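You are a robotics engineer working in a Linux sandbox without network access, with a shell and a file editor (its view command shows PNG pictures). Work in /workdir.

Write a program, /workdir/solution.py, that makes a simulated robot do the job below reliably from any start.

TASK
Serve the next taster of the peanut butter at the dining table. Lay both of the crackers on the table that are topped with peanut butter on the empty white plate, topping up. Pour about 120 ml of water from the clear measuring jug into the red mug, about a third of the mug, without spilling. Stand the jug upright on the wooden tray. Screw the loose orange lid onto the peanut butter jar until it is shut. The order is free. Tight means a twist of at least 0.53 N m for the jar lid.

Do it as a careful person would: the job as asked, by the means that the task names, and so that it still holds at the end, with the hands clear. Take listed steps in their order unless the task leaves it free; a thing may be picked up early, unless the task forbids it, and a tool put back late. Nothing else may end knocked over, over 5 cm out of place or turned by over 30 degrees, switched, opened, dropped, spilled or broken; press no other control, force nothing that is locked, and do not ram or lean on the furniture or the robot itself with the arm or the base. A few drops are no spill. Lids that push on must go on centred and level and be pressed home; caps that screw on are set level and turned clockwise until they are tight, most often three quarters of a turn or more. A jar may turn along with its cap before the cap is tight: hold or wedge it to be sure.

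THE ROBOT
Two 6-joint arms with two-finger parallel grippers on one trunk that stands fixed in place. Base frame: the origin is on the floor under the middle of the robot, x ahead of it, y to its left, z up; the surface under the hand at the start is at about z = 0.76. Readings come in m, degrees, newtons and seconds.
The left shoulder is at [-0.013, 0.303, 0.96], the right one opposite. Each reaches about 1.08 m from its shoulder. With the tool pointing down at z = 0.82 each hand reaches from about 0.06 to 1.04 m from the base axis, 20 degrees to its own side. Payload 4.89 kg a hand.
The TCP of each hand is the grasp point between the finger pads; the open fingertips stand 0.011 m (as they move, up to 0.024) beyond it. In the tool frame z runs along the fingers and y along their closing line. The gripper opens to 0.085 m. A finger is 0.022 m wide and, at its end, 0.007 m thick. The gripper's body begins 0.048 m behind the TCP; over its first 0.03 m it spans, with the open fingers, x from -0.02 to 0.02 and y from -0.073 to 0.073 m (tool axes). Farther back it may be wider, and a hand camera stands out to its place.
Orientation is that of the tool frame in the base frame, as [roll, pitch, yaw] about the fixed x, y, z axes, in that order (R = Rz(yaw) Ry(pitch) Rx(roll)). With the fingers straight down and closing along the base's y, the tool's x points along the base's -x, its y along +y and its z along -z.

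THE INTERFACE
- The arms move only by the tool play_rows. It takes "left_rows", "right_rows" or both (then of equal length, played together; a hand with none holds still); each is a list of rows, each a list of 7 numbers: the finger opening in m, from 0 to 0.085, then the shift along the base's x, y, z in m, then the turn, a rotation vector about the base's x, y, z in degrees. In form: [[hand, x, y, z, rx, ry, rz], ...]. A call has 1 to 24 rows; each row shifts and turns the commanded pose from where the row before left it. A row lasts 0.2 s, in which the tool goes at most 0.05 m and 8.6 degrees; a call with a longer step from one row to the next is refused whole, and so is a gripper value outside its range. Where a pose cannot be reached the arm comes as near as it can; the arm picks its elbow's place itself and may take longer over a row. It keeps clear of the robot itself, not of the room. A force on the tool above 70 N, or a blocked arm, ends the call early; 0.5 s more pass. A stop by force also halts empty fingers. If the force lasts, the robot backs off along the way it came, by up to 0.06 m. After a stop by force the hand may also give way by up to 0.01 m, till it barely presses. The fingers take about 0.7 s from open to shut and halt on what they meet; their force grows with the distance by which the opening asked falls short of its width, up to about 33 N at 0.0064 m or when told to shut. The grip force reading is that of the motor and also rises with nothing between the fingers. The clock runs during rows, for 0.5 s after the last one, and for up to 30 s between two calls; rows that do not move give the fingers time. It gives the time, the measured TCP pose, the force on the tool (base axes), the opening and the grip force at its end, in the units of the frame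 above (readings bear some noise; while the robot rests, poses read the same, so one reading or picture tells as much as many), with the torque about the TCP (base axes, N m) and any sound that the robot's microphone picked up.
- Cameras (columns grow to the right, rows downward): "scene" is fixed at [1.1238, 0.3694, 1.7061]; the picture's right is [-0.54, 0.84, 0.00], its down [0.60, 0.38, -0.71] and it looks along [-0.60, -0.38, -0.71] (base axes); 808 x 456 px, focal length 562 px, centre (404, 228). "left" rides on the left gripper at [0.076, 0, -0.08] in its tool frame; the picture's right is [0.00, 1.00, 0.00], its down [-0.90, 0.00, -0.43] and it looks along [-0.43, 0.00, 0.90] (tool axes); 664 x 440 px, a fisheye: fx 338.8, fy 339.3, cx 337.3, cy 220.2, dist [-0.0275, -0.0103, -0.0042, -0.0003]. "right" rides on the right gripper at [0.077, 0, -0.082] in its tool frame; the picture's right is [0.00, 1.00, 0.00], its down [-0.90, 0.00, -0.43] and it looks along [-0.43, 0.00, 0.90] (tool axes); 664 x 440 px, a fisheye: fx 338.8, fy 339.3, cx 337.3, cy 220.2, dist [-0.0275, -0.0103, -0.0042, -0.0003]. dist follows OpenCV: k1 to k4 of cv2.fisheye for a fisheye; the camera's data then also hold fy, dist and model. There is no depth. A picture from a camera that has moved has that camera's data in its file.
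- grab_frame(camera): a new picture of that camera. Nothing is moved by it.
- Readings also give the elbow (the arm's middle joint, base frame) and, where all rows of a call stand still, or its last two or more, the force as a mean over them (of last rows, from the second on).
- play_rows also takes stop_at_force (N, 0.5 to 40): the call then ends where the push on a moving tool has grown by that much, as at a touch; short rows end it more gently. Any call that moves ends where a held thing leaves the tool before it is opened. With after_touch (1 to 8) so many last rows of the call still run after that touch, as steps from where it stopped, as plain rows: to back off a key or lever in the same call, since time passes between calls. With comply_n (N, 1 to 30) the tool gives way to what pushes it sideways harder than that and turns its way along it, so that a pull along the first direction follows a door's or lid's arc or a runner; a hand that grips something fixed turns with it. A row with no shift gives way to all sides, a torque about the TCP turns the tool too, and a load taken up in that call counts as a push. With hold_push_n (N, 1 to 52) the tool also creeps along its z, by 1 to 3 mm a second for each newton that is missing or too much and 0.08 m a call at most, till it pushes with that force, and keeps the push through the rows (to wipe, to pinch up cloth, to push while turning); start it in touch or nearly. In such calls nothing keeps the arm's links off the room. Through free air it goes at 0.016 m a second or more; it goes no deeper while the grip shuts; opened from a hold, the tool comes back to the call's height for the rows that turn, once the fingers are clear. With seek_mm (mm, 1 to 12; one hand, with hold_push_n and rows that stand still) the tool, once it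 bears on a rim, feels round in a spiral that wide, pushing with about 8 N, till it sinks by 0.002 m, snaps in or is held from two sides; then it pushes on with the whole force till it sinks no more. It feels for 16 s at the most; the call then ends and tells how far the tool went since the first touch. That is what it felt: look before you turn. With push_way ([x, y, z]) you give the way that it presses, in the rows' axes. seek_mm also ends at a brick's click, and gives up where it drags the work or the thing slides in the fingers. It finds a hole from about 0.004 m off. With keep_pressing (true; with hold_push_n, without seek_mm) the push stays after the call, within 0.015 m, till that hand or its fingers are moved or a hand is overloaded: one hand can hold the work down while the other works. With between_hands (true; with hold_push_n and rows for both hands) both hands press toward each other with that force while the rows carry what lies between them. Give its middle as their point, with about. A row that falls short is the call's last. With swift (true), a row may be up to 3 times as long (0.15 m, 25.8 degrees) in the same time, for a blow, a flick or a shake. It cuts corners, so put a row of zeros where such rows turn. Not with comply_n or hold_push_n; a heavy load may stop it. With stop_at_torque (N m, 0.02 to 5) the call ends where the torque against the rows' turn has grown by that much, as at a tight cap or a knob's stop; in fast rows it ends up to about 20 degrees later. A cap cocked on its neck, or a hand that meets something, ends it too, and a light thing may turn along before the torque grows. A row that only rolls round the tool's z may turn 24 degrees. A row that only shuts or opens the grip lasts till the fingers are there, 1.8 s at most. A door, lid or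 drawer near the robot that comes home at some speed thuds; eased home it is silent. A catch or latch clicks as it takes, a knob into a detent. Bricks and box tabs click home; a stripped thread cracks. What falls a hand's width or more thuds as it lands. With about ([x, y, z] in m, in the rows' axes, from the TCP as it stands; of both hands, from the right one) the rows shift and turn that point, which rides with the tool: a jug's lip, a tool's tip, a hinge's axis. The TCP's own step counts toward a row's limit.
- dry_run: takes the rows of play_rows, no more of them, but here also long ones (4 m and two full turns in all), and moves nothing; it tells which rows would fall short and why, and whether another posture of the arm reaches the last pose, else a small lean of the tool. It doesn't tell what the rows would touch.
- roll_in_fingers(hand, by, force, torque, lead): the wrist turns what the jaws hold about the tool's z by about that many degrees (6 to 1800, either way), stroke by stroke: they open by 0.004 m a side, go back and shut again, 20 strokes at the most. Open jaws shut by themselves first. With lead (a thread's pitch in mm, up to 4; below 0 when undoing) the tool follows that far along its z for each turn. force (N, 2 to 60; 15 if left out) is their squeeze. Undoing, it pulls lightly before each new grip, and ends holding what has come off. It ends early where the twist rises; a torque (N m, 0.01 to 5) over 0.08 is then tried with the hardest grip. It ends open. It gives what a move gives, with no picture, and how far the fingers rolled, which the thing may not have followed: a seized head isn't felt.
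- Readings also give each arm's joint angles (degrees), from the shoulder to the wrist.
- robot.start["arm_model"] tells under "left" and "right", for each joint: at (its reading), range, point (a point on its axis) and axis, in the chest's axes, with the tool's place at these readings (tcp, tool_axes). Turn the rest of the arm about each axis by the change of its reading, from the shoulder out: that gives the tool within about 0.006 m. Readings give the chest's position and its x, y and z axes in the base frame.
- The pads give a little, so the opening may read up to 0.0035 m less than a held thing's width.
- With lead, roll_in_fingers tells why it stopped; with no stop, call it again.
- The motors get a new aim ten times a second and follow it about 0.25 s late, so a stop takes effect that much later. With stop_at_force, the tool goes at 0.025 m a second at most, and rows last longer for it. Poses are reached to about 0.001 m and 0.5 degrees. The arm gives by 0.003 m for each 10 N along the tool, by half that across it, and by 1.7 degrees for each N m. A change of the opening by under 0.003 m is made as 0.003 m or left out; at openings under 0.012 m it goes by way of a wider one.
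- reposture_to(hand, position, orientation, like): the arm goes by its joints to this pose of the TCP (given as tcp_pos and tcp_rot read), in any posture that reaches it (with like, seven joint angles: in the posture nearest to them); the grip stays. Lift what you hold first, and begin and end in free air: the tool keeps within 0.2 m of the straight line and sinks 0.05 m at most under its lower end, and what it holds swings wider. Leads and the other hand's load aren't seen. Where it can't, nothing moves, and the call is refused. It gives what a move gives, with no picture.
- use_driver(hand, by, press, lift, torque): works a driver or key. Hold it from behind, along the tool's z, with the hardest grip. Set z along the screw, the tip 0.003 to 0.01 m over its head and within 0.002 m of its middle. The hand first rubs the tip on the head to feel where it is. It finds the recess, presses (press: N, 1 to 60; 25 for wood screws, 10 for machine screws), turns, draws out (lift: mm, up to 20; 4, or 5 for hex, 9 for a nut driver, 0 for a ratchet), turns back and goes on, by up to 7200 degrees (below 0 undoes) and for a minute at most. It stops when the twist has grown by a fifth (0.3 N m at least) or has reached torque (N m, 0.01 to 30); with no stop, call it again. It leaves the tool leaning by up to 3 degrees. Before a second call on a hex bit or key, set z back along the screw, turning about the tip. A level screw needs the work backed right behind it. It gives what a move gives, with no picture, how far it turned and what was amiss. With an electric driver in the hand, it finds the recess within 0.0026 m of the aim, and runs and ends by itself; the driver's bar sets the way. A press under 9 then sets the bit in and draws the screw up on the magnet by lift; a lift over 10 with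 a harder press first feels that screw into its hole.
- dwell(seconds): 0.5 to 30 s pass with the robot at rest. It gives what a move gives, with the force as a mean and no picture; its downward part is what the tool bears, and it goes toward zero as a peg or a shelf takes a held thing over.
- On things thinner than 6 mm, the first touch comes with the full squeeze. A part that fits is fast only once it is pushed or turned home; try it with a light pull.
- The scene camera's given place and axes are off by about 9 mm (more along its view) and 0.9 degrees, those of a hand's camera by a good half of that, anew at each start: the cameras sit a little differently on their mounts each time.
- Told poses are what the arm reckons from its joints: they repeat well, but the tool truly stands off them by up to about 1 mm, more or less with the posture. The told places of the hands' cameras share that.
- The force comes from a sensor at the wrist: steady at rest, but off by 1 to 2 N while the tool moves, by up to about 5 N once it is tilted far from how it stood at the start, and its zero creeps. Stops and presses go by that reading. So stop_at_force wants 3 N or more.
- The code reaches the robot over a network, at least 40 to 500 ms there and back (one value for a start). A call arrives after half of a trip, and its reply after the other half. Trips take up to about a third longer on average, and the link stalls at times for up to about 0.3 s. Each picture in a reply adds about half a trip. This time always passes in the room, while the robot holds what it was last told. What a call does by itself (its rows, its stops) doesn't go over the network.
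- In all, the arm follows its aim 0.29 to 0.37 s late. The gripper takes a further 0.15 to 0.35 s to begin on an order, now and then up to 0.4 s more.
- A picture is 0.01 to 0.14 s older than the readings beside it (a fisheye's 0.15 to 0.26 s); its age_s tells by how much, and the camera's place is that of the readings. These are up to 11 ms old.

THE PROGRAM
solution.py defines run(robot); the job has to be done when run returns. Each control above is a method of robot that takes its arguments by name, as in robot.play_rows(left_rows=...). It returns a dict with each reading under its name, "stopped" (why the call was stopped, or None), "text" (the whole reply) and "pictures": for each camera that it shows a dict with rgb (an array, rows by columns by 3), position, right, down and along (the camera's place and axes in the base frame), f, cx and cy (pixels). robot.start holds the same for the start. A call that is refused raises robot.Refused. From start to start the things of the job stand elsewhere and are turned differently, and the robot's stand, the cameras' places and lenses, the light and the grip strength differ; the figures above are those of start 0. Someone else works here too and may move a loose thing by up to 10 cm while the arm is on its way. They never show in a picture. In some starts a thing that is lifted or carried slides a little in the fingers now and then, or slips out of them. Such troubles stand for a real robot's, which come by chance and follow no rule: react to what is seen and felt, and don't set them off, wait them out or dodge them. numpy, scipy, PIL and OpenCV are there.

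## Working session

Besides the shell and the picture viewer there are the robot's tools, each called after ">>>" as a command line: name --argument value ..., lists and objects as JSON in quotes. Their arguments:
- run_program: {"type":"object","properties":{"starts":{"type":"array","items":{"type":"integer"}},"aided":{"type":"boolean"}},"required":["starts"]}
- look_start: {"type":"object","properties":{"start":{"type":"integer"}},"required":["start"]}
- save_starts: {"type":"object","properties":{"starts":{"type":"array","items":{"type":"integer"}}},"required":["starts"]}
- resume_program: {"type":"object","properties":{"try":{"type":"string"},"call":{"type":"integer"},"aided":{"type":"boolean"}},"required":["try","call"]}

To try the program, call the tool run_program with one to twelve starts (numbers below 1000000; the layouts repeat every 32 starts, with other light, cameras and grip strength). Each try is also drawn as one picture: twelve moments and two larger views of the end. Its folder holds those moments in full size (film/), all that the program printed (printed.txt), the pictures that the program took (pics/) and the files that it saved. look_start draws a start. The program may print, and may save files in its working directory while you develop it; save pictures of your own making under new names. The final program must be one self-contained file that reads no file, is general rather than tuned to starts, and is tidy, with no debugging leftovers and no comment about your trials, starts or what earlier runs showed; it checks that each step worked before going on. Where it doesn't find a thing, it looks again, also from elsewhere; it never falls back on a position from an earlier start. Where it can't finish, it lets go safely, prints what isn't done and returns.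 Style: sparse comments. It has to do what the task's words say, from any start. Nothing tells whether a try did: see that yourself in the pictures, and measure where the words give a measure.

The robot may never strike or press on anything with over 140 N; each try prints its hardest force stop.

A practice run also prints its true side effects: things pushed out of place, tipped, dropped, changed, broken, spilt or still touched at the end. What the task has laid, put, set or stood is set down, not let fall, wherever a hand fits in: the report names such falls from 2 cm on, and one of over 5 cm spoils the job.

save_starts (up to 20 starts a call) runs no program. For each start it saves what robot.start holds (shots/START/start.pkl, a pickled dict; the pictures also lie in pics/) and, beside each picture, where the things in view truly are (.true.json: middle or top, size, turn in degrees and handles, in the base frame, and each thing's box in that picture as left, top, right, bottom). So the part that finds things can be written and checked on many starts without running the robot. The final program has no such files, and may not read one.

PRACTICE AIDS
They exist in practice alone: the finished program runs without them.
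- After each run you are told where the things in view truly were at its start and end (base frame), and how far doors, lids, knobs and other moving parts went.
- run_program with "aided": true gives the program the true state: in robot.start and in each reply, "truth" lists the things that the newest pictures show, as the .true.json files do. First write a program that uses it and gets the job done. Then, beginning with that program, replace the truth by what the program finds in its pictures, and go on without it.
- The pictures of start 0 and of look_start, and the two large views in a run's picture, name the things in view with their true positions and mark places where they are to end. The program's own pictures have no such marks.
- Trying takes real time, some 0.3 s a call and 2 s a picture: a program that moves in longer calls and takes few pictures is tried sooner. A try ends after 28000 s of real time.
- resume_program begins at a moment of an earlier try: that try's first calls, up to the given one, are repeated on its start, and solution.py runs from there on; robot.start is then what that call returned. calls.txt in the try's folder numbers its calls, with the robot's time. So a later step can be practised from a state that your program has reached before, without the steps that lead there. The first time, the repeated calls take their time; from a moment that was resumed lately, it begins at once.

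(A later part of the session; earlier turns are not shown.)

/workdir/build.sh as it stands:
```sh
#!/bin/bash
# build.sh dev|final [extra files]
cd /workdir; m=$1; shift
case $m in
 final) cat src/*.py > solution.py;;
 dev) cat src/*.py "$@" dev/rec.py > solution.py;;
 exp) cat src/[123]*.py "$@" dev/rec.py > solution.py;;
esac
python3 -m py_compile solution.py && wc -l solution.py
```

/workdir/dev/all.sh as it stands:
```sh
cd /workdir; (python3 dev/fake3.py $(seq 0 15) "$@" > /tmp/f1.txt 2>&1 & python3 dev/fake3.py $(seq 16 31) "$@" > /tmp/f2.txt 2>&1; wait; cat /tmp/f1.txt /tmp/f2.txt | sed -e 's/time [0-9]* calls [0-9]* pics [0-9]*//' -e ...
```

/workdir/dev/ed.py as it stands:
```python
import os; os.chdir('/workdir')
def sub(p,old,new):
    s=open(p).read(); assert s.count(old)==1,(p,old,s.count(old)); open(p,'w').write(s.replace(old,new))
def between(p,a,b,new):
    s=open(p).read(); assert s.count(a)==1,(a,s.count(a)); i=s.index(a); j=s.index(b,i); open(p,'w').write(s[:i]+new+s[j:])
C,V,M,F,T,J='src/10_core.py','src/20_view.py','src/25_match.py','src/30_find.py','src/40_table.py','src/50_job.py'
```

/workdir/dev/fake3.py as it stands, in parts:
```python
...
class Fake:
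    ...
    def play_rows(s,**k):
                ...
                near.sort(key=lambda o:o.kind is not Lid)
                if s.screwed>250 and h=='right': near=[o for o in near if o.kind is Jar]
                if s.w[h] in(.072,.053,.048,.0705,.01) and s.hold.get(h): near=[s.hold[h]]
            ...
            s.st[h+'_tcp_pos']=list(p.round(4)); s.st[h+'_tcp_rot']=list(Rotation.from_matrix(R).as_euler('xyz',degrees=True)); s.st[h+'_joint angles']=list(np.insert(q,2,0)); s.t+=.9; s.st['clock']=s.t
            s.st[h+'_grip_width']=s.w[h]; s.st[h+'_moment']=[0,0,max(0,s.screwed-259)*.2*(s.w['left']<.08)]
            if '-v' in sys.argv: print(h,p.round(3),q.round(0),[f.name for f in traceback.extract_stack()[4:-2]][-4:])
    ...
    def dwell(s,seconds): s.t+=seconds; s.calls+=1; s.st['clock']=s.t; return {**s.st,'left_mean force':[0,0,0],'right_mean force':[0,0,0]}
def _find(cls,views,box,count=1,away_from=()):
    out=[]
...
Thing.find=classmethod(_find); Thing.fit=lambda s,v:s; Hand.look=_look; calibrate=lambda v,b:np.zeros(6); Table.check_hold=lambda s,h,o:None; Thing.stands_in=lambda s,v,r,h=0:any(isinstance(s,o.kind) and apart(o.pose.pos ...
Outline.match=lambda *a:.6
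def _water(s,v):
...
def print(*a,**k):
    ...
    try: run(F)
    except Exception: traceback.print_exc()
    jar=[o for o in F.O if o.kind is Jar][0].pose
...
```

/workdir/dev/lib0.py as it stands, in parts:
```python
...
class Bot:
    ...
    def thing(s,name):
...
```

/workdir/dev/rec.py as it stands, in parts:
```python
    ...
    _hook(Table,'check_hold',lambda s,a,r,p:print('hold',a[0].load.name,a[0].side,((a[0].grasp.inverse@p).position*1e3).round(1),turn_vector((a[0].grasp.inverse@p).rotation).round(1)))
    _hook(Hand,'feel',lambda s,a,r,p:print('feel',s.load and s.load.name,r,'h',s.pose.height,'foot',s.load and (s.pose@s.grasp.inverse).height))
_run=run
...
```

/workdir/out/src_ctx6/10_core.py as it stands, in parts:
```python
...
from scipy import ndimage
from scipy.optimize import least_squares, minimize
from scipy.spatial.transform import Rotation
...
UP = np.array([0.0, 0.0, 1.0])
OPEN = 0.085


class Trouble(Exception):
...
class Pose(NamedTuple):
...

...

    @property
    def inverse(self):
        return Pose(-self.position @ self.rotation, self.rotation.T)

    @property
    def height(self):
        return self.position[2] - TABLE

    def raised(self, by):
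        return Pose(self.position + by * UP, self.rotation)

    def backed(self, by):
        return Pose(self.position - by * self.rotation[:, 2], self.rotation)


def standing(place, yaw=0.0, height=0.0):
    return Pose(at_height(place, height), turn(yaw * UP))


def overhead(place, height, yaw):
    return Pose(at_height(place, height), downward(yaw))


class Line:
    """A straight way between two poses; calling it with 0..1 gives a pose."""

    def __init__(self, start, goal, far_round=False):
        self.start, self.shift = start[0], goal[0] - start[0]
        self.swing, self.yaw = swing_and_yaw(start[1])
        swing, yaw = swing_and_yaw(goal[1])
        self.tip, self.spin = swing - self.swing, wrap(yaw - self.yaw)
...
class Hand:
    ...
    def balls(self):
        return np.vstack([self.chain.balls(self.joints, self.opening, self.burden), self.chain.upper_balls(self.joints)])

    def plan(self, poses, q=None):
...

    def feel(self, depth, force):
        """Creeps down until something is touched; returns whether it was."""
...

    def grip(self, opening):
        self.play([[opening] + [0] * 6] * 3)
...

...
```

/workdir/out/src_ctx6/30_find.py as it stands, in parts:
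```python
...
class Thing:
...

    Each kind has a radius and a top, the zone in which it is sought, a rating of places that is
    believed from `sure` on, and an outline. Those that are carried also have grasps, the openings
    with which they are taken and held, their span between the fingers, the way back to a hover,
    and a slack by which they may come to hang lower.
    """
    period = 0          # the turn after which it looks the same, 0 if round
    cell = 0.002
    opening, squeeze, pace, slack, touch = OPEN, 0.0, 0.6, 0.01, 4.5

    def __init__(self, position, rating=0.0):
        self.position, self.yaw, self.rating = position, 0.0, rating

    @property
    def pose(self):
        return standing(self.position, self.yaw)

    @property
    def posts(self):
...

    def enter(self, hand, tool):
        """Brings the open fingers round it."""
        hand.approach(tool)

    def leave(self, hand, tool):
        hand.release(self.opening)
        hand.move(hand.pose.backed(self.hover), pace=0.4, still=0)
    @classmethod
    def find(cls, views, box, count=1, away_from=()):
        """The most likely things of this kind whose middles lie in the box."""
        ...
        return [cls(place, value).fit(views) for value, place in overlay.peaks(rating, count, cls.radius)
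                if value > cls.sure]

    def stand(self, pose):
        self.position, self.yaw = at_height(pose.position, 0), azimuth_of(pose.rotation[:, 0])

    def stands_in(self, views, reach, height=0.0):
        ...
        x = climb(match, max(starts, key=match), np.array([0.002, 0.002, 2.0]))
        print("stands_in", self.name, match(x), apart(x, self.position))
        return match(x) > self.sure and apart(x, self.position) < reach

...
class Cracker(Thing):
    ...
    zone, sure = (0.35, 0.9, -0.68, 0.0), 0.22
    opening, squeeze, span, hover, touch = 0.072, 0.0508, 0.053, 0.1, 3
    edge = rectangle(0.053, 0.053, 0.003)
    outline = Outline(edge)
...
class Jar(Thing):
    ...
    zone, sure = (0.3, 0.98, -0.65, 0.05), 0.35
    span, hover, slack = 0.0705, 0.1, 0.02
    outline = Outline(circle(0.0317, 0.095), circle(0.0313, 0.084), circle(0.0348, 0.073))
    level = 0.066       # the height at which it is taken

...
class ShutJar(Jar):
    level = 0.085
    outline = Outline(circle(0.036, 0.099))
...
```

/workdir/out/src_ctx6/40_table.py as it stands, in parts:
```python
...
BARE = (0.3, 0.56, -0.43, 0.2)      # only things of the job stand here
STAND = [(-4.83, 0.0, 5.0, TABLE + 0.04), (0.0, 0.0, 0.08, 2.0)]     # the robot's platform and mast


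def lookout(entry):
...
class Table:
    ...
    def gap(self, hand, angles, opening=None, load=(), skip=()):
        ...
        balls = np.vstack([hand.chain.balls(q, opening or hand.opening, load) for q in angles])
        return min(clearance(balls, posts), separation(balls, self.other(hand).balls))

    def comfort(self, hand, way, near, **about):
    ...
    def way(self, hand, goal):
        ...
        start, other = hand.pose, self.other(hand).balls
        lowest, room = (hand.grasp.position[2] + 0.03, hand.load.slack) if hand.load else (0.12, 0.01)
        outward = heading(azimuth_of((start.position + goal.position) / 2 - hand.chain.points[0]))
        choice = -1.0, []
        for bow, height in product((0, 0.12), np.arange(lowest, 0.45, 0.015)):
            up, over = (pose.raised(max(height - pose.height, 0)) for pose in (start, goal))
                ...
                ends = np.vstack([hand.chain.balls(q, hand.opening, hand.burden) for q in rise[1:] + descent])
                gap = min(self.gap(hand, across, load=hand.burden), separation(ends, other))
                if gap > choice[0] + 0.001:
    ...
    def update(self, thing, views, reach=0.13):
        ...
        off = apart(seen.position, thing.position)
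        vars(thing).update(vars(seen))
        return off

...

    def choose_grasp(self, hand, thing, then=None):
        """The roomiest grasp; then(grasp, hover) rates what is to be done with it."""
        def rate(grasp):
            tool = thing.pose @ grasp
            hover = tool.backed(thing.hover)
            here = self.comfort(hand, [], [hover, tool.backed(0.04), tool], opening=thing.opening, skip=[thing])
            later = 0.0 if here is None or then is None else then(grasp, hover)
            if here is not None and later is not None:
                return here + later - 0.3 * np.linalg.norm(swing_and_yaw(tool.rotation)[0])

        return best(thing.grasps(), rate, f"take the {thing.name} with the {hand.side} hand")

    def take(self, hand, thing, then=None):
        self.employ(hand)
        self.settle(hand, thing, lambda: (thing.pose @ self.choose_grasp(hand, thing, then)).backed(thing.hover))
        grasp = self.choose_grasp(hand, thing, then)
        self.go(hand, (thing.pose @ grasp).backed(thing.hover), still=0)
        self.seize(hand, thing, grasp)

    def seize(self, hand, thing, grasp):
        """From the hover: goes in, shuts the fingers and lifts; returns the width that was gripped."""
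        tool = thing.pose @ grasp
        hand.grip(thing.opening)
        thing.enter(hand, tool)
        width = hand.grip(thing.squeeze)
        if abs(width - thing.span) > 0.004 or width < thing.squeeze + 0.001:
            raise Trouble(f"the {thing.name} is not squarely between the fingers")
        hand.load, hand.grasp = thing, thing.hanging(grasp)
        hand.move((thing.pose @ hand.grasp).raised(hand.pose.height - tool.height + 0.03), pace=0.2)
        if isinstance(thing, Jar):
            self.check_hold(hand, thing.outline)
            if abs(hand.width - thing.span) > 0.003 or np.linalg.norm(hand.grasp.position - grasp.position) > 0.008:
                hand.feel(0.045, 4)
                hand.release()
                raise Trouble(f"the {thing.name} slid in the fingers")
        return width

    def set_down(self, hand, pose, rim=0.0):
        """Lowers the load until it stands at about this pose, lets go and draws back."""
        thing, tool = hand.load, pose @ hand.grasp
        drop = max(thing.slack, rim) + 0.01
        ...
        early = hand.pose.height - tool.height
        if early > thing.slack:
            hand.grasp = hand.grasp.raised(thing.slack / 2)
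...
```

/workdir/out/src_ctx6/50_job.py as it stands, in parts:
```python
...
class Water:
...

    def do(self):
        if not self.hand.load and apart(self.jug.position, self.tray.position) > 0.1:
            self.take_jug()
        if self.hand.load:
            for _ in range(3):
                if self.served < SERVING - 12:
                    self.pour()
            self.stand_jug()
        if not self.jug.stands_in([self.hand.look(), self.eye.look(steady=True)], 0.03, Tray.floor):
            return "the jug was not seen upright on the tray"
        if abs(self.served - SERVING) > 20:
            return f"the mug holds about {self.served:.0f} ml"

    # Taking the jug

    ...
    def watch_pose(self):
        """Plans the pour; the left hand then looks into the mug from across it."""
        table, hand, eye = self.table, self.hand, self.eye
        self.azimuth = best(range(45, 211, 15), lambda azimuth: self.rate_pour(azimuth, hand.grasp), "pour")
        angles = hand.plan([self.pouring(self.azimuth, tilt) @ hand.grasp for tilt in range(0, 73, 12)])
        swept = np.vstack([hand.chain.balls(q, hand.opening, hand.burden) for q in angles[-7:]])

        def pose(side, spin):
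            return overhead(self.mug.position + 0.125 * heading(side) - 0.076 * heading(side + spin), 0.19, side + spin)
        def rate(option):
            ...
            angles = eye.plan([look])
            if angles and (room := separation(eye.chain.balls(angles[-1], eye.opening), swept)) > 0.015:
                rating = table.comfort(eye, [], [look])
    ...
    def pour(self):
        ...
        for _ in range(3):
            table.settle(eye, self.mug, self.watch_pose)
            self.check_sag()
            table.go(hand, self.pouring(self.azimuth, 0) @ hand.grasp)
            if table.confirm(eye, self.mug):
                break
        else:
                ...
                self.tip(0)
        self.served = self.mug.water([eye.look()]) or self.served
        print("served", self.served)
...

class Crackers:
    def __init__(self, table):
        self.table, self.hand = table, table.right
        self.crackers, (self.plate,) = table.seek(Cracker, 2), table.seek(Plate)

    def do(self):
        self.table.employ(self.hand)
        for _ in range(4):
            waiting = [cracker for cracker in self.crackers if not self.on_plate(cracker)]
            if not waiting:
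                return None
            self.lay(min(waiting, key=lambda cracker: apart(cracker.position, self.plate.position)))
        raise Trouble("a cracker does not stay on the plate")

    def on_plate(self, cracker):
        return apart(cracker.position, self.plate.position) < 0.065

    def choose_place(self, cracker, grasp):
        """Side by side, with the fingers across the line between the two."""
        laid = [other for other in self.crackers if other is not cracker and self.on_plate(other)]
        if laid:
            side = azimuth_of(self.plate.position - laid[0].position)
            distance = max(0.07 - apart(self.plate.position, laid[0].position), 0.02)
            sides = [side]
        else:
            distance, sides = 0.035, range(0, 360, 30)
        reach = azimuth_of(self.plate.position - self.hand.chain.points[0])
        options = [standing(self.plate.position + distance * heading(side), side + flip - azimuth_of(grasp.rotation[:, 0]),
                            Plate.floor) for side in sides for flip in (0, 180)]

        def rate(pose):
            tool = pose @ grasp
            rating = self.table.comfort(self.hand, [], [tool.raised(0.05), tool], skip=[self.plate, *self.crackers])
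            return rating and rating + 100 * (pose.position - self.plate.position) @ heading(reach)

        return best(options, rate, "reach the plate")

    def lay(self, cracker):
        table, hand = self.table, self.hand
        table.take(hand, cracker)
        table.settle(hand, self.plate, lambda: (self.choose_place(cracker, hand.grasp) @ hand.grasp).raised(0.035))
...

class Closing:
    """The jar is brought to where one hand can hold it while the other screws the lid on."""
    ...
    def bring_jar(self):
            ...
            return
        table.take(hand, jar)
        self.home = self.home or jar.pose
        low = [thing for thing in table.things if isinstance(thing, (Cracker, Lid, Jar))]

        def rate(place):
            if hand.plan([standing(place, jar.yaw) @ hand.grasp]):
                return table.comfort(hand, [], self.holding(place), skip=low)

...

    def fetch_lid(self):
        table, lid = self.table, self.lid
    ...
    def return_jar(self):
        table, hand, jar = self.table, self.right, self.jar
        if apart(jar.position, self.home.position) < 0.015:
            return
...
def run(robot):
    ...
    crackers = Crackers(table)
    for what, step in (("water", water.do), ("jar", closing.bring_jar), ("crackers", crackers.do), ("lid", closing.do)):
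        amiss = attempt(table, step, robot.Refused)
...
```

View /workdir/runs/023_start10/pics/005_right.png

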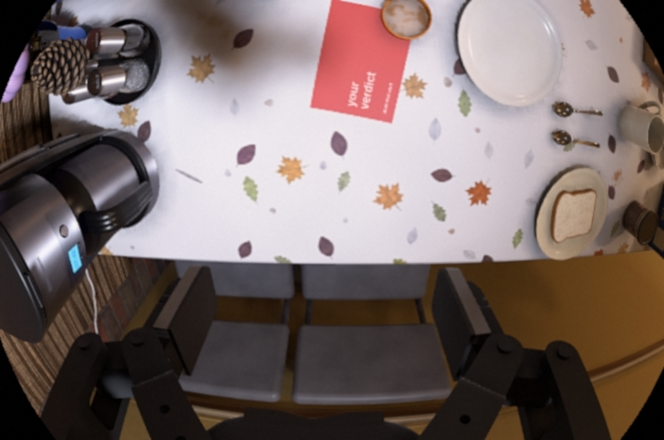

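```bash
cd /workdir && cat > /tmp/e.py <<'E'
exec(open('/workdir/dev/ed.py').read())
# core
between(C,'    def feel(self, depth, force):','    def grip(self','''    def feel(self, depth, force, way=-UP):
        """Creeps on until something is touched; returns whether it was."""
        count = int(np.clip(np.ceil(depth / 0.003), 1, 24))
        return self.play([[self.opening, *(way * depth / count), 0, 0, 0]] * count, stop_at_force=force)

''')
sub(C,'from scipy.optimize import least_squares, minimize','from scipy.optimize import differential_evolution, least_squares, minimize')
# things
between(F,'''    believed from `sure` on, and an outline.''','''    def __init__(self, position, rating''','''    believed from `sure` on, and an outline. Those that are carried also have grasps, the openings
    with which they are taken and held, their span between the fingers, the way back to a hover,
    a lift at which they travel, and a slack by which they may come to hang lower.
    """
    period = 0          # the turn after which it looks the same, 0 if round
    cell = 0.002
    opening, squeeze, touch, weight = OPEN, 0.0, 4.5, 0.0
    pace, lift, slack = 0.6, 0.03, 0.01

''')
sub(F,'''        self.position, self.yaw, self.rating = position, 0.0, rating

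    @property
    def pose(self):
        return standing(self.position, self.yaw)
''','''        self.position, self.yaw, self.rating = position, 0.0, rating
        self.ground = Pose(np.zeros(3), np.eye(3))      # the rise and tilt of what it rests on

    @property
    def pose(self):
        return Pose(self.position + self.ground.position, self.ground.rotation @ turn(self.yaw * UP))
''')
sub(F,'''        self.position, self.yaw = at_height(pose.position, 0), azimuth_of(pose.rotation[:, 0])
''','''        """Takes it to stand under this pose, where it has yet to be seen."""
        self.__init__(at_height(pose.position, 0))
        self.yaw = azimuth_of(pose.rotation[:, 0])
''')
sub(F,'''        print("stands_in", self.name, match(x), apart(x, self.position))
''','')
sub(F,'''    opening, squeeze, span, hover, touch = 0.072, 0.0508, 0.053, 0.1, 3
''','''    opening, squeeze, span, touch = 0.072, 0.0508, 0.053, 3
    hover, lift, slack = 0.1, 0.008, 0.006
''')
between(F,'''    def enter(self, hand, tool):
        """The open fingertips feel''','''    def leave(self, hand, tool):
        hand.release(0.064)''','''    @property
    def tilt(self):
        return np.linalg.norm(turn_vector(self.ground.rotation))

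    def study(self, views):
        """Finds how it lies, level or leaning on something; returns whether it was made out."""
        def pose(x):
            lean = turn(np.stack([x[3], x[4], 0 * x[3]], -1))
            return self.position + x[:3].T, lean @ turn(np.multiply.outer(x[5], UP))

        def match(x):
            return self.outline.match(views, *pose(x))

        bounds = [(-0.02, 0.02), (-0.02, 0.02), (0, 0.025), (-33, 33), (-33, 33), (-10, 100)]
        x = differential_evolution(lambda x: -match(x), bounds, popsize=40, maxiter=120, polish=False,
                                   seed=0, vectorized=True, updating="deferred").x
        x = climb(match, x, np.array([0.001] * 3 + [2] * 3))
        self.position, self.yaw, self.rating = at_height(self.position + x[:3], 0), x[5], match(x)
        self.ground = Pose(x[2] * UP, turn([x[3], x[4], 0]))
        return self.rating > self.sure

    def enter(self, hand, tool):
        """The open fingertips feel for the ground; as they shut they reach 5 mm farther."""
        normal = self.pose.rotation[:, 2]
        hand.approach(Pose(tool.position + 0.008 * normal, tool.rotation))
        hand.feel(0.016, 3, -normal)
        rise = (hand.pose.position - tool.position) @ normal + 0.0053
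        hand.move(Pose(tool.position + rise * normal, tool.rotation))

''')
sub(F,"span, hover, slack = 0.0705, 0.1, 0.02","span, hover, slack, weight = 0.0705, 0.1, 0.025, 3.5")
sub(F,"level = 0.066 ","level = 0.061 ")
sub(F,"level = 0.085","level = 0.078")
# table
sub(T,'''        return min(clearance(balls, posts), separation(balls, self.other(hand).balls))
''','''        return min(clearance(balls, posts), separation(balls, self.other(hand).balls) - ELBOW_ROOM)
''')
sub(T,'''     # the robot's platform and mast
''','''     # the robot's platform and mast
ELBOW_ROOM = 0.018      # kept between the two arms
''')
sub(T,"hand.grasp.position[2] + 0.03, hand.load.slack","hand.grasp.position[2] + hand.load.lift, hand.load.slack")
sub(T,"np.arange(lowest, 0.45, 0.015)","np.arange(lowest, 0.45, 0.01)")
sub(T,"separation(ends, other))","separation(ends, other) - ELBOW_ROOM)")
sub(T,'''        vars(thing).update(vars(seen))
''','''        vars(thing).update(vars(seen), yaw=seen.yaw if thing.period else thing.yaw)
''')
between(T,'''    def choose_grasp(''','''    def set_down(''','''    def choose_grasp(self, hand, thing, then=None):
        """The roomiest grasp; then(grasp, hover) rates what is to be done with it."""
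        skip = [thing] + [plate for plate in self.things if isinstance(plate, Plate) and thing.ground.position[2] > 0]

        def rate(grasp):
            tool = thing.pose @ grasp
            hover = tool.backed(thing.hover)
            here = self.comfort(hand, [], [hover, tool.backed(0.04), tool], opening=thing.opening, skip=skip)
            later = 0.0 if here is None or then is None else then(grasp, hover)
            if here is not None and later is not None:
                lean = np.linalg.norm(swing_and_yaw(grasp.rotation)[0])
                return here + later - 0.3 * lean - 60 * abs(tool.rotation[2, 1])

        return best(thing.grasps(), rate, f"take the {thing.name} with the {hand.side} hand")

    def reach_for(self, hand, thing, then=None):
        """Goes to the hover over a thing; returns the grasp."""
        self.employ(hand)
        if thing.ground.position[2] == 0:
            self.settle(hand, thing, lambda: (thing.pose @ self.choose_grasp(hand, thing, then)).backed(thing.hover))
        grasp = self.choose_grasp(hand, thing, then)
        self.go(hand, (thing.pose @ grasp).backed(thing.hover), still=0)
        return grasp

    def take(self, hand, thing, then=None):
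        self.seize(hand, thing, self.reach_for(hand, thing, then))

    def seize(self, hand, thing, grasp):
        """From the hover: goes in, shuts the fingers and lifts; returns the width that was gripped."""
        pose, tool = thing.pose, thing.pose @ grasp
        hand.grip(thing.opening)
        unladen = hand.read("force")[2]
        thing.enter(hand, tool)
        thing.rating = 0.0
        width = hand.grip(thing.squeeze)
        if abs(width - thing.span) > 0.004 or width < thing.squeeze + 0.001:
            raise Trouble(f"the {thing.name} is not squarely between the fingers")
        hand.load, hand.grasp = thing, thing.hanging(grasp)
        hand.move((pose @ hand.grasp).raised(hand.pose.height - tool.height + thing.lift), pace=0.2)
        if thing.weight:
            hand.wait()
            if unladen - hand.read("force")[2] < 0.4 * thing.weight or abs(hand.width - thing.span) > 0.003:
                hand.feel(thing.lift, 4)
                hand.release()
                raise Trouble(f"the {thing.name} slid in the fingers")
        return width

''')
sub(T,"if early > thing.slack:","if early > max(thing.slack, 0.01):")
# job
between(J,'''        self.azimuth = best(range(45, 211, 15), lambda azimuth: self.rate_pour(azimuth, hand.grasp), "pour")
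        angles''','''        def pose(side, spin)''','''        angles = hand.plan([self.pouring(self.azimuth, tilt) @ hand.grasp for tilt in range(0, 73, 12)])
        swept = np.vstack([hand.chain.balls(q, hand.opening, hand.burden) for q in angles])

''')
sub(J,'"""Plans the pour; the left hand then looks into the mug from across it."""','"""From where the left hand sees into the mug past the stream."""')
sub(J,"swept)) > 0.015:","swept)) > ELBOW_ROOM:")
sub(J,'''            table.settle(eye, self.mug, self.watch_pose)
            self.check_sag()
            table.go(hand, self.pouring(self.azimuth, 0) @ hand.grasp)
            if table.confirm(eye, self.mug):
''','''            table.settle(eye, mug, lambda: overhead((max(mug.position[0], 0.36), mug.position[1] + 0.13), 0.37, 120))
            self.check_sag()
            self.azimuth = best(range(45, 211, 15), lambda azimuth: self.rate_pour(azimuth, hand.grasp), "pour")
            table.go(hand, self.pouring(self.azimuth, 0) @ hand.grasp, still=0)
            table.go(eye, self.watch_pose(), still=0)
            if table.confirm(eye, mug):
''')
sub(J,'''        table, hand, eye = self.table, self.hand, self.eye
        self.onset = Jug''','''        table, hand, eye, mug = self.table, self.hand, self.eye, self.mug
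        self.onset = Jug''')
sub(J,"self.served = self.mug.water([eye.look()]) or self.served","self.served = mug.water([eye.look()]) or self.served")
between(J,'class Crackers:','class Closing:','''class Crackers:
    """The right hand carries them just over the table, so that a slip does no harm."""

    def __init__(self, table):
        self.table, self.hand = table, table.right
        self.crackers, (self.plate,) = table.seek(Cracker, 2), table.seek(Plate)

    def do(self):
        table, plate = self.table, self.plate
        table.employ(self.hand)
        for _ in range(5):
            for cracker in self.crackers:
                if not cracker.rating:
                    self.examine(cracker)
            table.settle(self.hand, plate, lambda: overhead(plate.position - [0.03, 0.05, 0], 0.2, 180))
            waiting = [cracker for cracker in self.crackers if not self.laid(cracker)]
            if not waiting:
                return None
            self.lay(min(waiting, key=lambda cracker: apart(cracker.position, plate.position)))
        raise Trouble("a cracker does not stay on the plate")

    def twin(self, cracker):
        return self.crackers[cracker is self.crackers[0]]

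    def laid(self, cracker):
        """Whether it lies flat on the plate and leaves room for the other."""
        mine, other = (apart(one.position, self.plate.position) for one in (cracker, self.twin(cracker)))
        return mine < 0.06 and cracker.tilt < 12 and cracker.pose.height < 0.013 and (mine > 0.018 or other < 0.06)

    def examine(self, cracker):
        """Looks for a cracker that may lie anyhow, then at it from four sides."""
        table, hand = self.table, self.hand
        for height, yaw, reach in ((0.2, 180, 0.1), (0.3, 250, 0.15), (0.36, 110, 0.25)):
            views = table.looks(hand, [overhead(cracker.position, height, yaw)])
            for seen in Cracker.find(views, around(cracker.position, reach), 2, [self.twin(cracker).position], 0.4):
                if seen.study(table.looks(hand, [overhead(seen.position, 0.15, yaw) for yaw in (280, 190, 100, 10)])):
                    vars(cracker).update(vars(seen))
                    return
        raise Trouble("a cracker is no longer to be seen")

    def choose_place(self, cracker, grasp):
        """Side by side, the first one farther from the second, with the fingers across the line between them."""
        middle, twin = self.plate.position, self.twin(cracker)
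        across = azimuth_of(middle - twin.position)
        if self.laid(twin):
            distance, sides = max(0.07 - apart(middle, twin.position), 0.02), [across]
        else:
            distance, sides = 0.035, across + np.arange(-60, 61, 20)
        options = [standing(middle + distance * heading(side), side + flip - azimuth_of(grasp.rotation[:, 0]), Plate.floor)
                   for side in sides for flip in (0, 180)]

        def rate(pose):
            tool = pose @ grasp
            rating = self.table.comfort(self.hand, [], [tool.raised(0.05), tool], skip=[self.plate, twin])
            return rating and rating + 300 * (pose.position - middle) @ heading(across)

        return best(options, rate, "reach the plate")

    def lay(self, cracker):
        table, hand, plate = self.table, self.hand, self.plate
        table.take(hand, cracker)
        place = self.choose_place(cracker, hand.grasp)
        if apart(cracker.position, plate.position) > 0.17:
            gate = Pose(plate.position + 0.15 * unit(cracker.position - plate.position), place.rotation)
            gate = gate.raised(cracker.lift) @ hand.grasp
            if table.way(hand, gate)[0] > cracker.slack:
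                table.go(hand, gate, still=0)
        table.settle(hand, plate, lambda: (self.choose_place(cracker, hand.grasp) @ hand.grasp).raised(0.022))
        table.set_down(hand, self.choose_place(cracker, hand.grasp))
        table.update(cracker, [hand.look()], 0.012)


''')
sub(F,"def find(cls, views, box, count=1, away_from=()):","def find(cls, views, box, count=1, away_from=(), doubt=1.0):")
sub(F,"if value > cls.sure]","if value > doubt * cls.sure]")
sub(J,'''        table.take(hand, jar)
        self.home = self.home or jar.pose
        low = [thing for thing in table.things if isinstance(thing, (Cracker, Lid, Jar))]
''','''        grasp = table.reach_for(hand, jar)
        self.home = self.home or jar.pose
        table.seize(hand, jar, grasp)
''')
sub(J,"self.holding(place), skip=low)","self.holding(place), skip=[self.lid])")
between(J,'''    def do(self):
        if not self.tight:''','''    def fetch_lid''','''    def do(self):
        if self.tight:
            return
        self.bring_jar()
        if isinstance(self.jar, ShutJar):
            self.hold_jar()
        else:
            self.fetch_lid()
            self.hold_jar()
            self.seat_lid()
        self.screw()
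        self.let_go()

''')
sub(J,"        if apart(jar.position, self.home.position) < 0.015:","        if self.home is None or apart(jar.position, self.home.position) < 0.015:")
sub(J,'(("water", water.do), ("jar", closing.bring_jar), ("crackers", crackers.do), ("lid", closing.do))','(("water", water.do), ("lid", closing.do), ("crackers", crackers.do), ("jar", closing.return_jar))')
sub(J,"tries=4","tries=7")
sub('dev/fake3.py',"def _find(cls,views,box,count=1,away_from=()):","def _find(cls,views,box,count=1,away_from=(),doubt=1):")
sub('dev/fake3.py',"s.st[h+'_grip_width']=s.w[h];","s.st[h+'_force']=[0,0,-3.5*bool(s.hold.get(h))]; s.st[h+'_grip_width']=s.w[h];")
E
python3 /tmp/e.py && time bash dev/all.sh
```

```text
Traceback (most recent call last):
  File "/workdir/dev/fake3.py" line 105 in <module>
    try: run(F)
         ~~~^^^
  File "src/50_job.py" line 518 in run
    amiss = attempt(table step robot.Refused)
  File "src/50_job.py" line 500 in attempt
    return step()
  File "src/50_job.py" line 252 in do
    self.examine(cracker)
    ~~~~~~~~~~~~^^^^^^^^^
  File "src/50_job.py" line 274 in examine
    if seen.study(table.looks(hand overhead(seen.position 0.15 yaw) for yaw in (280 190 100 10))):
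       ~~~~~~~~~~^^^^^^^^^^^^^^^^^^^^^^^^^^^^^^^^^^^^^^^^^^^^^^^^^^^^^^^^^^^^^^^^^^^^^^^^^^^^^^^^^^^^^^^^
  File "src/30_find.py" line 129 in study
    x = differential_evolution(lambda x: -match(x) bounds popsize=40 maxiter=120 polish=False
        ~~~~~~~~~~~~~~~~~~~~~~^^^^^^^^^^^^^^^^^^^^^^^^^^^^^^^^^^^^^^^^^^^^^^^^^^^^^^^^^^^^^^^^^^^^
RuntimeError: The vectorized function must return an array of shape (S) when given an array of shape (len(x) S)
Traceback (most recent call last):
  File "/workdir/dev/fake3.py" line 105 in <module>
    try: run(F)
         ~~~^^^
  File "src/50_job.py" line 518 in run
    amiss = attempt(table step robot.Refused)
  File "src/50_job.py" line 500 in attempt
    return step()
  File "src/50_job.py" line 252 in do
    self.examine(cracker)
    ~~~~~~~~~~~~^^^^^^^^^
  File "src/50_job.py" line 274 in examine
    if seen.study(table.looks(hand overhead(seen.position 0.15 yaw) for yaw in (280 190 100 10))):
       ~~~~~~~~~~^^^^^^^^^^^^^^^^^^^^^^^^^^^^^^^^^^^^^^^^^^^^^^^^^^^^^^^^^^^^^^^^^^^^^^^^^^^^^^^^^^^^^^^^
  File "src/30_find.py" line 129 in study
    x = differential_evolution(lambda x: -match(x) bounds popsize=40 maxiter=120 polish=False
        ~~~~~~~~~~~~~~~~~~~~~~^^^^^^^^^^^^^^^^^^^^^^^^^^^^^^^^^^^^^^^^^^^^^^^^^^^^^^^^^^^^^^^^^^^^
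RuntimeError: The vectorized function must return an array of shape (S) when given an array of shape (len(x) S)
Traceback (most recent call last):
  File "/workdir/dev/fake3.py" line 105 in <module>
    try: run(F)
         ~~~^^^
  File "src/50_job.py" line 518 in run
    amiss = attempt(table step robot.Refused)
  File "src/50_job.py" line 500 in attempt
    return step()
  File "src/50_job.py" line 252 in do
    self.examine(cracker)
    ~~~~~~~~~~~~^^^^^^^^^
  File "src/50_job.py" line 274 in examine
    if seen.study(table.looks(hand overhead(seen.position 0.15 yaw) for yaw in (280 190 100 10))):
       ~~~~~~~~~~^^^^^^^^^^^^^^^^^^^^^^^^^^^^^^^^^^^^^^^^^^^^^^^^^^^^^^^^^^^^^^^^^^^^^^^^^^^^^^^^^^^^^^^^
  File "src/30_find.py" line 129 in study
    x = differential_evolution(lambda x: -match(x) bounds popsize=40 maxiter=120 polish=False
        ~~~~~~~~~~~~~~~~~~~~~~^^^^^^^^^^^^^^^^^^^^^^^^^^^^^^^^^^^^^^^^^^^^^^^^^^^^^^^^^^^^^^^^^^^^
RuntimeError: The vectorized function must return an array of shape (S) when given an array of shape (len(x) S)
Traceback (most recent call last):
  File "/workdir/dev/fake3.py" line 105 in <module>
    try: run(F)
         ~~~^^^
  File "src/50_job.py" line 518 in run
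    amiss = attempt(table step robot.Refused)
  File "src/50_job.py" line 500 in attempt
    return step()
  File "src/50_job.py" line 252 in do
    self.examine(cracker)
    ~~~~~~~~~~~~^^^^^^^^^
  File "src/50_job.py" line 274 in examine
    if seen.study(table.looks(hand overhead(seen.position 0.15 yaw) for yaw in (280 190 100 10))):
       ~~~~~~~~~~^^^^^^^^^^^^^^^^^^^^^^^^^^^^^^^^^^^^^^^^^^^^^^^^^^^^^^^^^^^^^^^^^^^^^^^^^^^^^^^^^^^^^^^^
  File "src/30_find.py" line 129 in study
    x = differential_evolution(lambda x: -match(x) bounds popsize=40 maxiter=120 polish=False
        ~~~~~~~~~~~~~~~~~~~~~~^^^^^^^^^^^^^^^^^^^^^^^^^^^^^^^^^^^^^^^^^^^^^^^^^^^^^^^^^^^^^^^^^^^^
RuntimeError: The vectorized function must return an array of shape (S) when given an array of shape (len(x) S)
Traceback (most recent call last):
  File "/workdir/dev/fake3.py" line 105 in <module>
    try: run(F)
         ~~~^^^
  File "src/50_job.py" line 518 in run
    amiss = attempt(table step robot.Refused)
  File "src/50_job.py" line 500 in attempt
    return step()
  File "src/50_job.py" line 252 in do
    self.examine(cracker)
    ~~~~~~~~~~~~^^^^^^^^^
  File "src/50_job.py" line 274 in examine
    if seen.study(table.looks(hand overhead(seen.position 0.15 yaw) for yaw in (280 190 100 10))):
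       ~~~~~~~~~~^^^^^^^^^^^^^^^^^^^^^^^^^^^^^^^^^^^^^^^^^^^^^^^^^^^^^^^^^^^^^^^^^^^^^^^^^^^^^^^^^^^^^^^^
  File "src/30_find.py" line 129 in study
    x = differential_evolution(lambda x: -match(x) bounds popsize=40 maxiter=120 polish=False
        ~~~~~~~~~~~~~~~~~~~~~~^^^^^^^^^^^^^^^^^^^^^^^^^^^^^^^^^^^^^^^^^^^^^^^^^^^^^^^^^^^^^^^^^^^^
RuntimeError: The vectorized function must return an array of shape (S) when given an array of shape (len(x) S)
Traceback (most recent call last):
  File "/workdir/dev/fake3.py" line 105 in <module>
    try: run(F)
         ~~~^^^
  File "src/50_job.py" line 518 in run
    amiss = attempt(table step robot.Refused)
  File "src/50_job.py" line 500 in attempt
    return step()
  File "src/50_job.py" line 252 in do
    self.examine(cracker)
    ~~~~~~~~~~~~^^^^^^^^^
  File "src/50_job.py" line 274 in examine
    if seen.study(table.looks(hand overhead(seen.position 0.15 yaw) for yaw in (280 190 100 10))):
       ~~~~~~~~~~^^^^^^^^^^^^^^^^^^^^^^^^^^^^^^^^^^^^^^^^^^^^^^^^^^^^^^^^^^^^^^^^^^^^^^^^^^^^^^^^^^^^^^^^
  File "src/30_find.py" line 129 in study
    x = differential_evolution(lambda x: -match(x) bounds popsize=40 maxiter=120 polish=False
        ~~~~~~~~~~~~~~~~~~~~~~^^^^^^^^^^^^^^^^^^^^^^^^^^^^^^^^^^^^^^^^^^^^^^^^^^^^^^^^^^^^^^^^^^^^
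RuntimeError: The vectorized function must return an array of shape (S) when given an array of shape (len(x) S)
Traceback (most recent call last):
  File "/workdir/dev/fake3.py" line 105 in <module>
    try: run(F)
         ~~~^^^
  File "src/50_job.py" line 518 in run
    amiss = attempt(table step robot.Refused)
  File "src/50_job.py" line 500 in attempt
    return step()
  File "src/50_job.py" line 252 in do
    self.examine(cracker)
    ~~~~~~~~~~~~^^^^^^^^^
  File "src/50_job.py" line 274 in examine
    if seen.study(table.looks(hand overhead(seen.position 0.15 yaw) for yaw in (280 190 100 10))):
       ~~~~~~~~~~^^^^^^^^^^^^^^^^^^^^^^^^^^^^^^^^^^^^^^^^^^^^^^^^^^^^^^^^^^^^^^^^^^^^^^^^^^^^^^^^^^^^^^^^
  File "src/30_find.py" line 129 in study
    x = differential_evolution(lambda x: -match(x) bounds popsize=40 maxiter=120 polish=False
        ~~~~~~~~~~~~~~~~~~~~~~^^^^^^^^^^^^^^^^^^^^^^^^^^^^^^^^^^^^^^^^^^^^^^^^^^^^^^^^^^^^^^^^^^^^
RuntimeError: The vectorized function must return an array of shape (S) when given an array of shape (len(x) S)
Traceback (most recent call last):
  File "/workdir/dev/fake3.py" line 105 in <module>
    try: run(F)
         ~~~^^^
  File "src/50_job.py" line 518 in run
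    amiss = attempt(table step robot.Refused)
  File "src/50_job.py" line 500 in attempt
    return step()
  File "src/50_job.py" line 252 in do
    self.examine(cracker)
< truncated lines 242-907 >
...^^^^^^^^^^^^^^^^
                               seed=0 vectorized=True updating="deferred").x
                               ^^^^^^^^^^^^^^^^^^^^^^^^^^^^^^^^^^^^^^^^^^^^^
    return fun(*args **kwargs)
    ret = solver.solve()
    self._calculate_population_energies(
    ~~~~~~~~~~~~~~~~~~~~~~~~~~~~~~~~~~~^
        self.populationself.feasible))
        ^^^^^^^^^^^^^^^^^^^^^^^^^^^^^^^
    raise RuntimeError("The vectorized function must return an"
                       " array of shape (S) when given an array"
                       " of shape (len(x) S)")
RuntimeError: The vectorized function must return an array of shape (S) when given an array of shape (len(x) S)
Traceback (most recent call last):
  File "/workdir/dev/fake3.py" line 105 in <module>
    try: run(F)
         ~~~^^^
  File "src/50_job.py" line 518 in run
    amiss = attempt(table step robot.Refused)
  File "src/50_job.py" line 500 in attempt
    return step()
  File "src/50_job.py" line 252 in do
    self.examine(cracker)
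    ~~~~~~~~~~~~^^^^^^^^^
  File "src/50_job.py" line 274 in examine
    if seen.study(table.looks(hand overhead(seen.position 0.15 yaw) for yaw in (280 190 100 10))):
       ~~~~~~~~~~^^^^^^^^^^^^^^^^^^^^^^^^^^^^^^^^^^^^^^^^^^^^^^^^^^^^^^^^^^^^^^^^^^^^^^^^^^^^^^^^^^^^^^^^
  File "src/30_find.py" line 129 in study
    x = differential_evolution(lambda x: -match(x) bounds popsize=40 maxiter=120 polish=False
        ~~~~~~~~~~~~~~~~~~~~~~^^^^^^^^^^^^^^^^^^^^^^^^^^^^^^^^^^^^^^^^^^^^^^^^^^^^^^^^^^^^^^^^^^^^
RuntimeError: The vectorized function must return an array of shape (S) when given an array of shape (len(x) S)
Traceback (most recent call last):
  File "/workdir/dev/fake3.py" line 105 in <module>
    try: run(F)
         ~~~^^^
  File "src/50_job.py" line 518 in run
    amiss = attempt(table step robot.Refused)
  File "src/50_job.py" line 500 in attempt
    return step()
  File "src/50_job.py" line 252 in do
    self.examine(cracker)
    ~~~~~~~~~~~~^^^^^^^^^
  File "src/50_job.py" line 274 in examine
    if seen.study(table.looks(hand overhead(seen.position 0.15 yaw) for yaw in (280 190 100 10))):
       ~~~~~~~~~~^^^^^^^^^^^^^^^^^^^^^^^^^^^^^^^^^^^^^^^^^^^^^^^^^^^^^^^^^^^^^^^^^^^^^^^^^^^^^^^^^^^^^^^^
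  File "src/30_find.py" line 129 in study
    x = differential_evolution(lambda x: -match(x) bounds popsize=40 maxiter=120 polish=False
        ~~~~~~~~~~~~~~~~~~~~~~^^^^^^^^^^^^^^^^^^^^^^^^^^^^^^^^^^^^^^^^^^^^^^^^^^^^^^^^^^^^^^^^^^^^
RuntimeError: The vectorized function must return an array of shape (S) when given an array of shape (len(x) S)
Traceback (most recent call last):
  File "/workdir/dev/fake3.py" line 105 in <module>
    try: run(F)
         ~~~^^^
  File "src/50_job.py" line 518 in run
    amiss = attempt(table step robot.Refused)
  File "src/50_job.py" line 500 in attempt
    return step()
  File "src/50_job.py" line 252 in do
    self.examine(cracker)
    ~~~~~~~~~~~~^^^^^^^^^
  File "src/50_job.py" line 274 in examine
    if seen.study(table.looks(hand overhead(seen.position 0.15 yaw) for yaw in (280 190 100 10))):
       ~~~~~~~~~~^^^^^^^^^^^^^^^^^^^^^^^^^^^^^^^^^^^^^^^^^^^^^^^^^^^^^^^^^^^^^^^^^^^^^^^^^^^^^^^^^^^^^^^^
  File "src/30_find.py" line 129 in study
    x = differential_evolution(lambda x: -match(x) bounds popsize=40 maxiter=120 polish=False
        ~~~~~~~~~~~~~~~~~~~~~~^^^^^^^^^^^^^^^^^^^^^^^^^^^^^^^^^^^^^^^^^^^^^^^^^^^^^^^^^^^^^^^^^^^^
RuntimeError: The vectorized function must return an array of shape (S) when given an array of shape (len(x) S)
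Traceback (most recent call last):
  File "/workdir/dev/fake3.py" line 105 in <module>
    try: run(F)
         ~~~^^^
  File "src/50_job.py" line 518 in run
    amiss = attempt(table step robot.Refused)
  File "src/50_job.py" line 500 in attempt
    return step()
  File "src/50_job.py" line 252 in do
    self.examine(cracker)
    ~~~~~~~~~~~~^^^^^^^^^
  File "src/50_job.py" line 274 in examine
    if seen.study(table.looks(hand overhead(seen.position 0.15 yaw) for yaw in (280 190 100 10))):
       ~~~~~~~~~~^^^^^^^^^^^^^^^^^^^^^^^^^^^^^^^^^^^^^^^^^^^^^^^^^^^^^^^^^^^^^^^^^^^^^^^^^^^^^^^^^^^^^^^^
  File "src/30_find.py" line 129 in study
    x = differential_evolution(lambda x: -match(x) bounds popsize=40 maxiter=120 polish=False
        ~~~~~~~~~~~~~~~~~~~~~~^^^^^^^^^^^^^^^^^^^^^^^^^^^^^^^^^^^^^^^^^^^^^^^^^^^^^^^^^^^^^^^^^^^^
RuntimeError: The vectorized function must return an array of shape (S) when given an array of shape (len(x) S)
Traceback (most recent call last):
  File "/workdir/dev/fake3.py" line 105 in <module>
    try: run(F)
         ~~~^^^
  File "src/50_job.py" line 518 in run
    amiss = attempt(table step robot.Refused)
  File "src/50_job.py" line 500 in attempt
    return step()
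  File "src/50_job.py" line 252 in do
    self.examine(cracker)
    ~~~~~~~~~~~~^^^^^^^^^
  File "src/50_job.py" line 274 in examine
    if seen.study(table.looks(hand overhead(seen.position 0.15 yaw) for yaw in (280 190 100 10))):
       ~~~~~~~~~~^^^^^^^^^^^^^^^^^^^^^^^^^^^^^^^^^^^^^^^^^^^^^^^^^^^^^^^^^^^^^^^^^^^^^^^^^^^^^^^^^^^^^^^^
  File "src/30_find.py" line 129 in study
    x = differential_evolution(lambda x: -match(x) bounds popsize=40 maxiter=120 polish=False
        ~~~~~~~~~~~~~~~~~~~~~~^^^^^^^^^^^^^^^^^^^^^^^^^^^^^^^^^^^^^^^^^^^^^^^^^^^^^^^^^^^^^^^^^^^^
RuntimeError: The vectorized function must return an array of shape (S) when given an array of shape (len(x) S)
Trouble: the cracker is not squarely between the fingers
> 16  cpu 8 jar 0.429 0 E-r139 w-165 >121 pour -165 121 gap 0.016 take_jug arms 0.049 left gauge looks go move
Trouble: the cracker is not squarely between the fingers
> 17  cpu 8 jar 0.445 0 E-r109 w180 >121 pour 180 121 gap 0.016 take_jug arms 0.095 right pour meter tip
Trouble: the cracker is not squarely between the fingers
> 18  cpu 6 jar 0.444 0 E-r-166 w-165 >106 pour -165 121 gap 0.015 take_jug arms 0.095 right pour meter tip
Trouble: the cracker is not squarely between the fingers
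> 19  cpu 7 jar 0.397 0 E+r-88 w90 >149 pour 105 121 gap 0.009 enter arms 0.057 right pour go move
Trouble: the cracker is not squarely between the fingers
> 20  cpu 7 jar 0.425 0 E-r174 w-165 >121 pour -165 121 gap 0.015 take_jug arms 0.095 right pour meter tip
Trouble: the cracker is not squarely between the fingers
> 21  cpu 7 jar 0.452 0 E-r179 w135 >106 pour 180 121 gap 0.015 take_jug arms 0.077 right pour meter tip
Trouble: the cracker is not squarely between the fingers
> 22  cpu 7 jar 0.41 0 E-r146 w-165 >121 pour -165 121 gap 0.016 take_jug arms 0.095 right pour meter tip
Trouble: the cracker is not squarely between the fingers
> 23  cpu 8 jar 0.51 0 E-r-172 w165 >121 pour 165 121 gap 0.015 take_jug arms 0.095 right pour meter tip
Trouble: the left arm has no clear way to  0.29 -0.36  0.98
Trouble: the left arm has no clear way to  0.29 -0.36  0.98
Trouble: the left arm has no clear way to  0.29 -0.36  0.98
Trouble: the left arm has no clear way to  0.29 -0.36  0.98
Trouble: the left arm has no clear way to  0.29 -0.36  0.98
Trouble: the left arm cannot reach  0.62 -0.02  1.27
Trouble: the left arm has no clear way to  0.29 -0.36  0.98
Trouble: the left arm cannot reach  0.62 -0.02  1.27
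Trouble: the left arm has no clear way to  0.29 -0.36  0.98
Trouble: the left arm cannot reach  0.62 -0.02  1.27
Not done: water: the left arm has no clear way to  0.29 -0.36  0.98
Trouble: the cracker is not squarely between the fingers
> 24  cpu 8 jar 0.384 0 pour 0 0 gap 0.023 bring_jar arms 0.099 left hold_jar go move
Trouble: the cracker is not squarely between the fingers
> 25  cpu 10 jar 0.448 0 E+r105 w135 >134 pour 75 121 gap 0.016 take_jug arms 0.085 right pour meter tip
Trouble: the cracker is not squarely between the fingers
> 26  cpu 8 jar 0.338 0 E-r120 w-165 >106 pour -165 121 gap 0.016 take_jug arms 0.095 right pour meter tip
Trouble: the cracker is not squarely between the fingers
> 27  cpu 7 jar 0.395 0 E-r-179 w180 >106 pour 180 121 gap 0.015 take_jug arms 0.095 right pour meter tip
Trouble: the cracker is not squarely between the fingers
> 28  cpu 7 jar 0.416 0 E+r169 w75 >149 pour 75 121 gap 0.016 take_jug arms 0.095 right pour meter tip
Trouble: the cracker is not squarely between the fingers
> 29  cpu 7 jar 0.424 0 E+r-167 w90 >149 pour 90 121 gap 0.016 take_jug arms 0.095 right pour meter tip
Trouble: the cracker is not squarely between the fingers
> 30  cpu 7 jar 0.399 0 E-r156 w180 >121 pour 180 121 gap 0.015 take_jug arms 0.095 right pour meter tip
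Trouble: the cracker is not squarely between the fingers
> 31  cpu 8 jar 0.581 0 E-r-143 w180 >106 pour 180 121 gap 0.016 take_jug arms 0.095 right pour meter tip
real	2m11.655s
user	4m8.367s
sys	0m1.869s
```

```bash
cd /workdir && cat > /tmp/e.py <<'E'
exec(open('/workdir/dev/ed.py').read())
sub(T,"separation(balls, self.other(hand).balls) - ELBOW_ROOM)","separation(balls, self.other(hand).balls))")
sub(T,"separation(ends, other) - ELBOW_ROOM)","separation(ends, other))")
sub(T,"ELBOW_ROOM = 0.018      # kept between the two arms\n","")
sub(C,"OPEN = 0.085\n","OPEN = 0.085\nELBOW_ROOM = 0.018      # kept between the two hands\n")
sub(C,'''        return np.vstack([self.chain.balls(self.joints, self.opening, self.burden), self.chain.upper_balls(self.joints)])
''','''        """What the other arm has to keep out of."""
        lower = self.chain.balls(self.joints, self.opening, self.burden) + [0, 0, 0, ELBOW_ROOM]
        return np.vstack([lower, self.chain.upper_balls(self.joints)])
''')
sub('dev/fake3.py',"near=[o for o in near if o.kind is Jar]","near=[o for o in near if o.kind is not Lid]")
sub('dev/fake3.py',"    except Exception: traceback.print_exc()","    except Exception: print('> EXC',traceback.format_exc().splitlines()[-1],[f.name for f in traceback.extract_tb(sys.exc_info()[2])][-4:])")
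sub('dev/fake3.py',"Outline.match=lambda *a:.6","Outline.match=lambda *a:.6; Cracker.study=lambda s,v:True")
open('dev/all.sh','w').write('''cd /workdir; (python3 dev/fake3.py $(seq 0 15) "$@" > /tmp/f1.txt 2>&1 & python3 dev/fake3.py $(seq 16 31) "$@" > /tmp/f2.txt 2>&1; wait; cat /tmp/f1.txt /tmp/f2.txt | sed -e 's/time [0-9]* calls [0-9]* pics [0-9]*//' -e 's/ jar 0.0 0//' -e "s/[]',[]//g" | cut -c1-130 | uniq > /tmp/all.txt; grep -v -B0 '^> [0-9]' -A1 /tmp/all.txt | head -50; echo; grep '^> [0-9]' /tmp/all.txt | awk '{for(i=1;i<=NF;i++){if($i=="gap")g=$(i+1);if($i=="arms")a=$(i+1)} printf "%s:%s/%s ",$2,g,a}')
''')
E
python3 /tmp/e.py && time bash dev/all.sh
```

```text
Trouble: the right arm cannot reach 0.77 0.07 0.88
> 14  cpu 9 E+r-179 w45 >134 pour 60 121 gap 0.015 take_jug arms 0.092 right pour meter tip

0:0.015/0.095 1:0.016/0.031 2:0.015/0.032 3:0.016/0.076 4:0.015/0.023 5:0.015/0.095 6:0.008/0.095 7:0.013/0.092 8:0.006/0.095 9:0.006/0.04 10:0.016/0.086 11:0.014/0.095 12:0.005/0.095 13:0.002/0.049 14:0.015/0.092 15:0.015/0.095 16:0.015/0.049 17:0.016/0.095 18:0.014/0.095 19:0.009/0.057 20:0.015/0.095 21:0.015/0.077 22:0.016/0.095 23:0.015/0.095 24:0.016/0.006 25:0.016/0.085 26:0.014/0.095 27:0.015/0.095 28:0.016/0.095 29:0.016/0.095 30:0.015/0.095 31:0.016/0.095 
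real	2m41.195s
user	5m6.792s
sys	0m1.927s
```

```bash
cd /workdir && cat > /tmp/e.py <<'E'
exec(open('/workdir/dev/ed.py').read())
sub(J,"self.table.comfort(self.hand, [], [tool.raised(0.05), tool], skip=[self.plate, twin])","self.table.comfort(self.hand, [], [tool.raised(0.05), tool, tool.backed(cracker.hover)],\n                                        skip=[self.plate, twin])")
sub('dev/rec.py',"    _hook(Hand,'feel'","    _hook(Cracker,'study',lambda s,a,r,p:print('study',r,s.pose.position,'tilt',round(s.tilt),'yaw',round(s.yaw%90),'rating',round(s.rating,2),[(t['centre'],t['yaw']%90,t['tilt']) for t in _LOG[-1]['truth'] or [] if t['name']=='topped cracker' and apart(t['centre'],s.position)<.05]))\n    _hook(Hand,'feel'")
E
python3 /tmp/e.py; cat > dev/x1.py <<'E'


def run(robot):
    table = Table(robot)
    table.views = table.survey(table.right) + table.survey(table.left)
    table.seek(Cruet)
    water, closing = Water(table), Closing(table)
    crackers = Crackers(table); hand = table.employ(table.right); plate = crackers.plate
    rng = np.random.default_rng(int(plate.position[0] * 1e4))
    cracker = min(crackers.crackers, key=lambda c: apart(c.position, plate.position))
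    radii = list(rng.permutation([.066, .075, .085, .095, .105, .115, .125, .01]))
    def step():
        if not cracker.rating: crackers.examine(cracker)
        table.take(hand, cracker)
        if not radii: return table.set_down(hand, crackers.choose_place(cracker, hand.grasp))
        for _ in range(200):
            pose = standing(plate.position + radii[-1] * heading(rng.uniform(-60, 60) if rng.random() < .3 else rng.uniform(120, 290)), cracker.yaw + rng.uniform(-60, 60), .028)
            c = table.comfort(hand, [], [(pose @ hand.grasp).raised(.1), (pose @ hand.grasp).raised(-.02)], load=hand.burden, skip=[plate])
            if c and c > 25 and apart(pose.position, hand.chain.points[0]) < .82: break
        table.go(hand, pose @ hand.grasp)
        hand.release(.064); hand.move(hand.pose.raised(.1), still=0)
        print('served dropped at', radii.pop())
        cracker.position = cracker.position + .04 * heading(rng.uniform(0, 360))
    for k in range(9):
        if amiss := attempt(table, step, robot.Refused, 3):
            print('Not done', amiss); break
    table.rest(hand)
E
./build.sh dev dev/x1.py
```

```text
1876 solution.py
```

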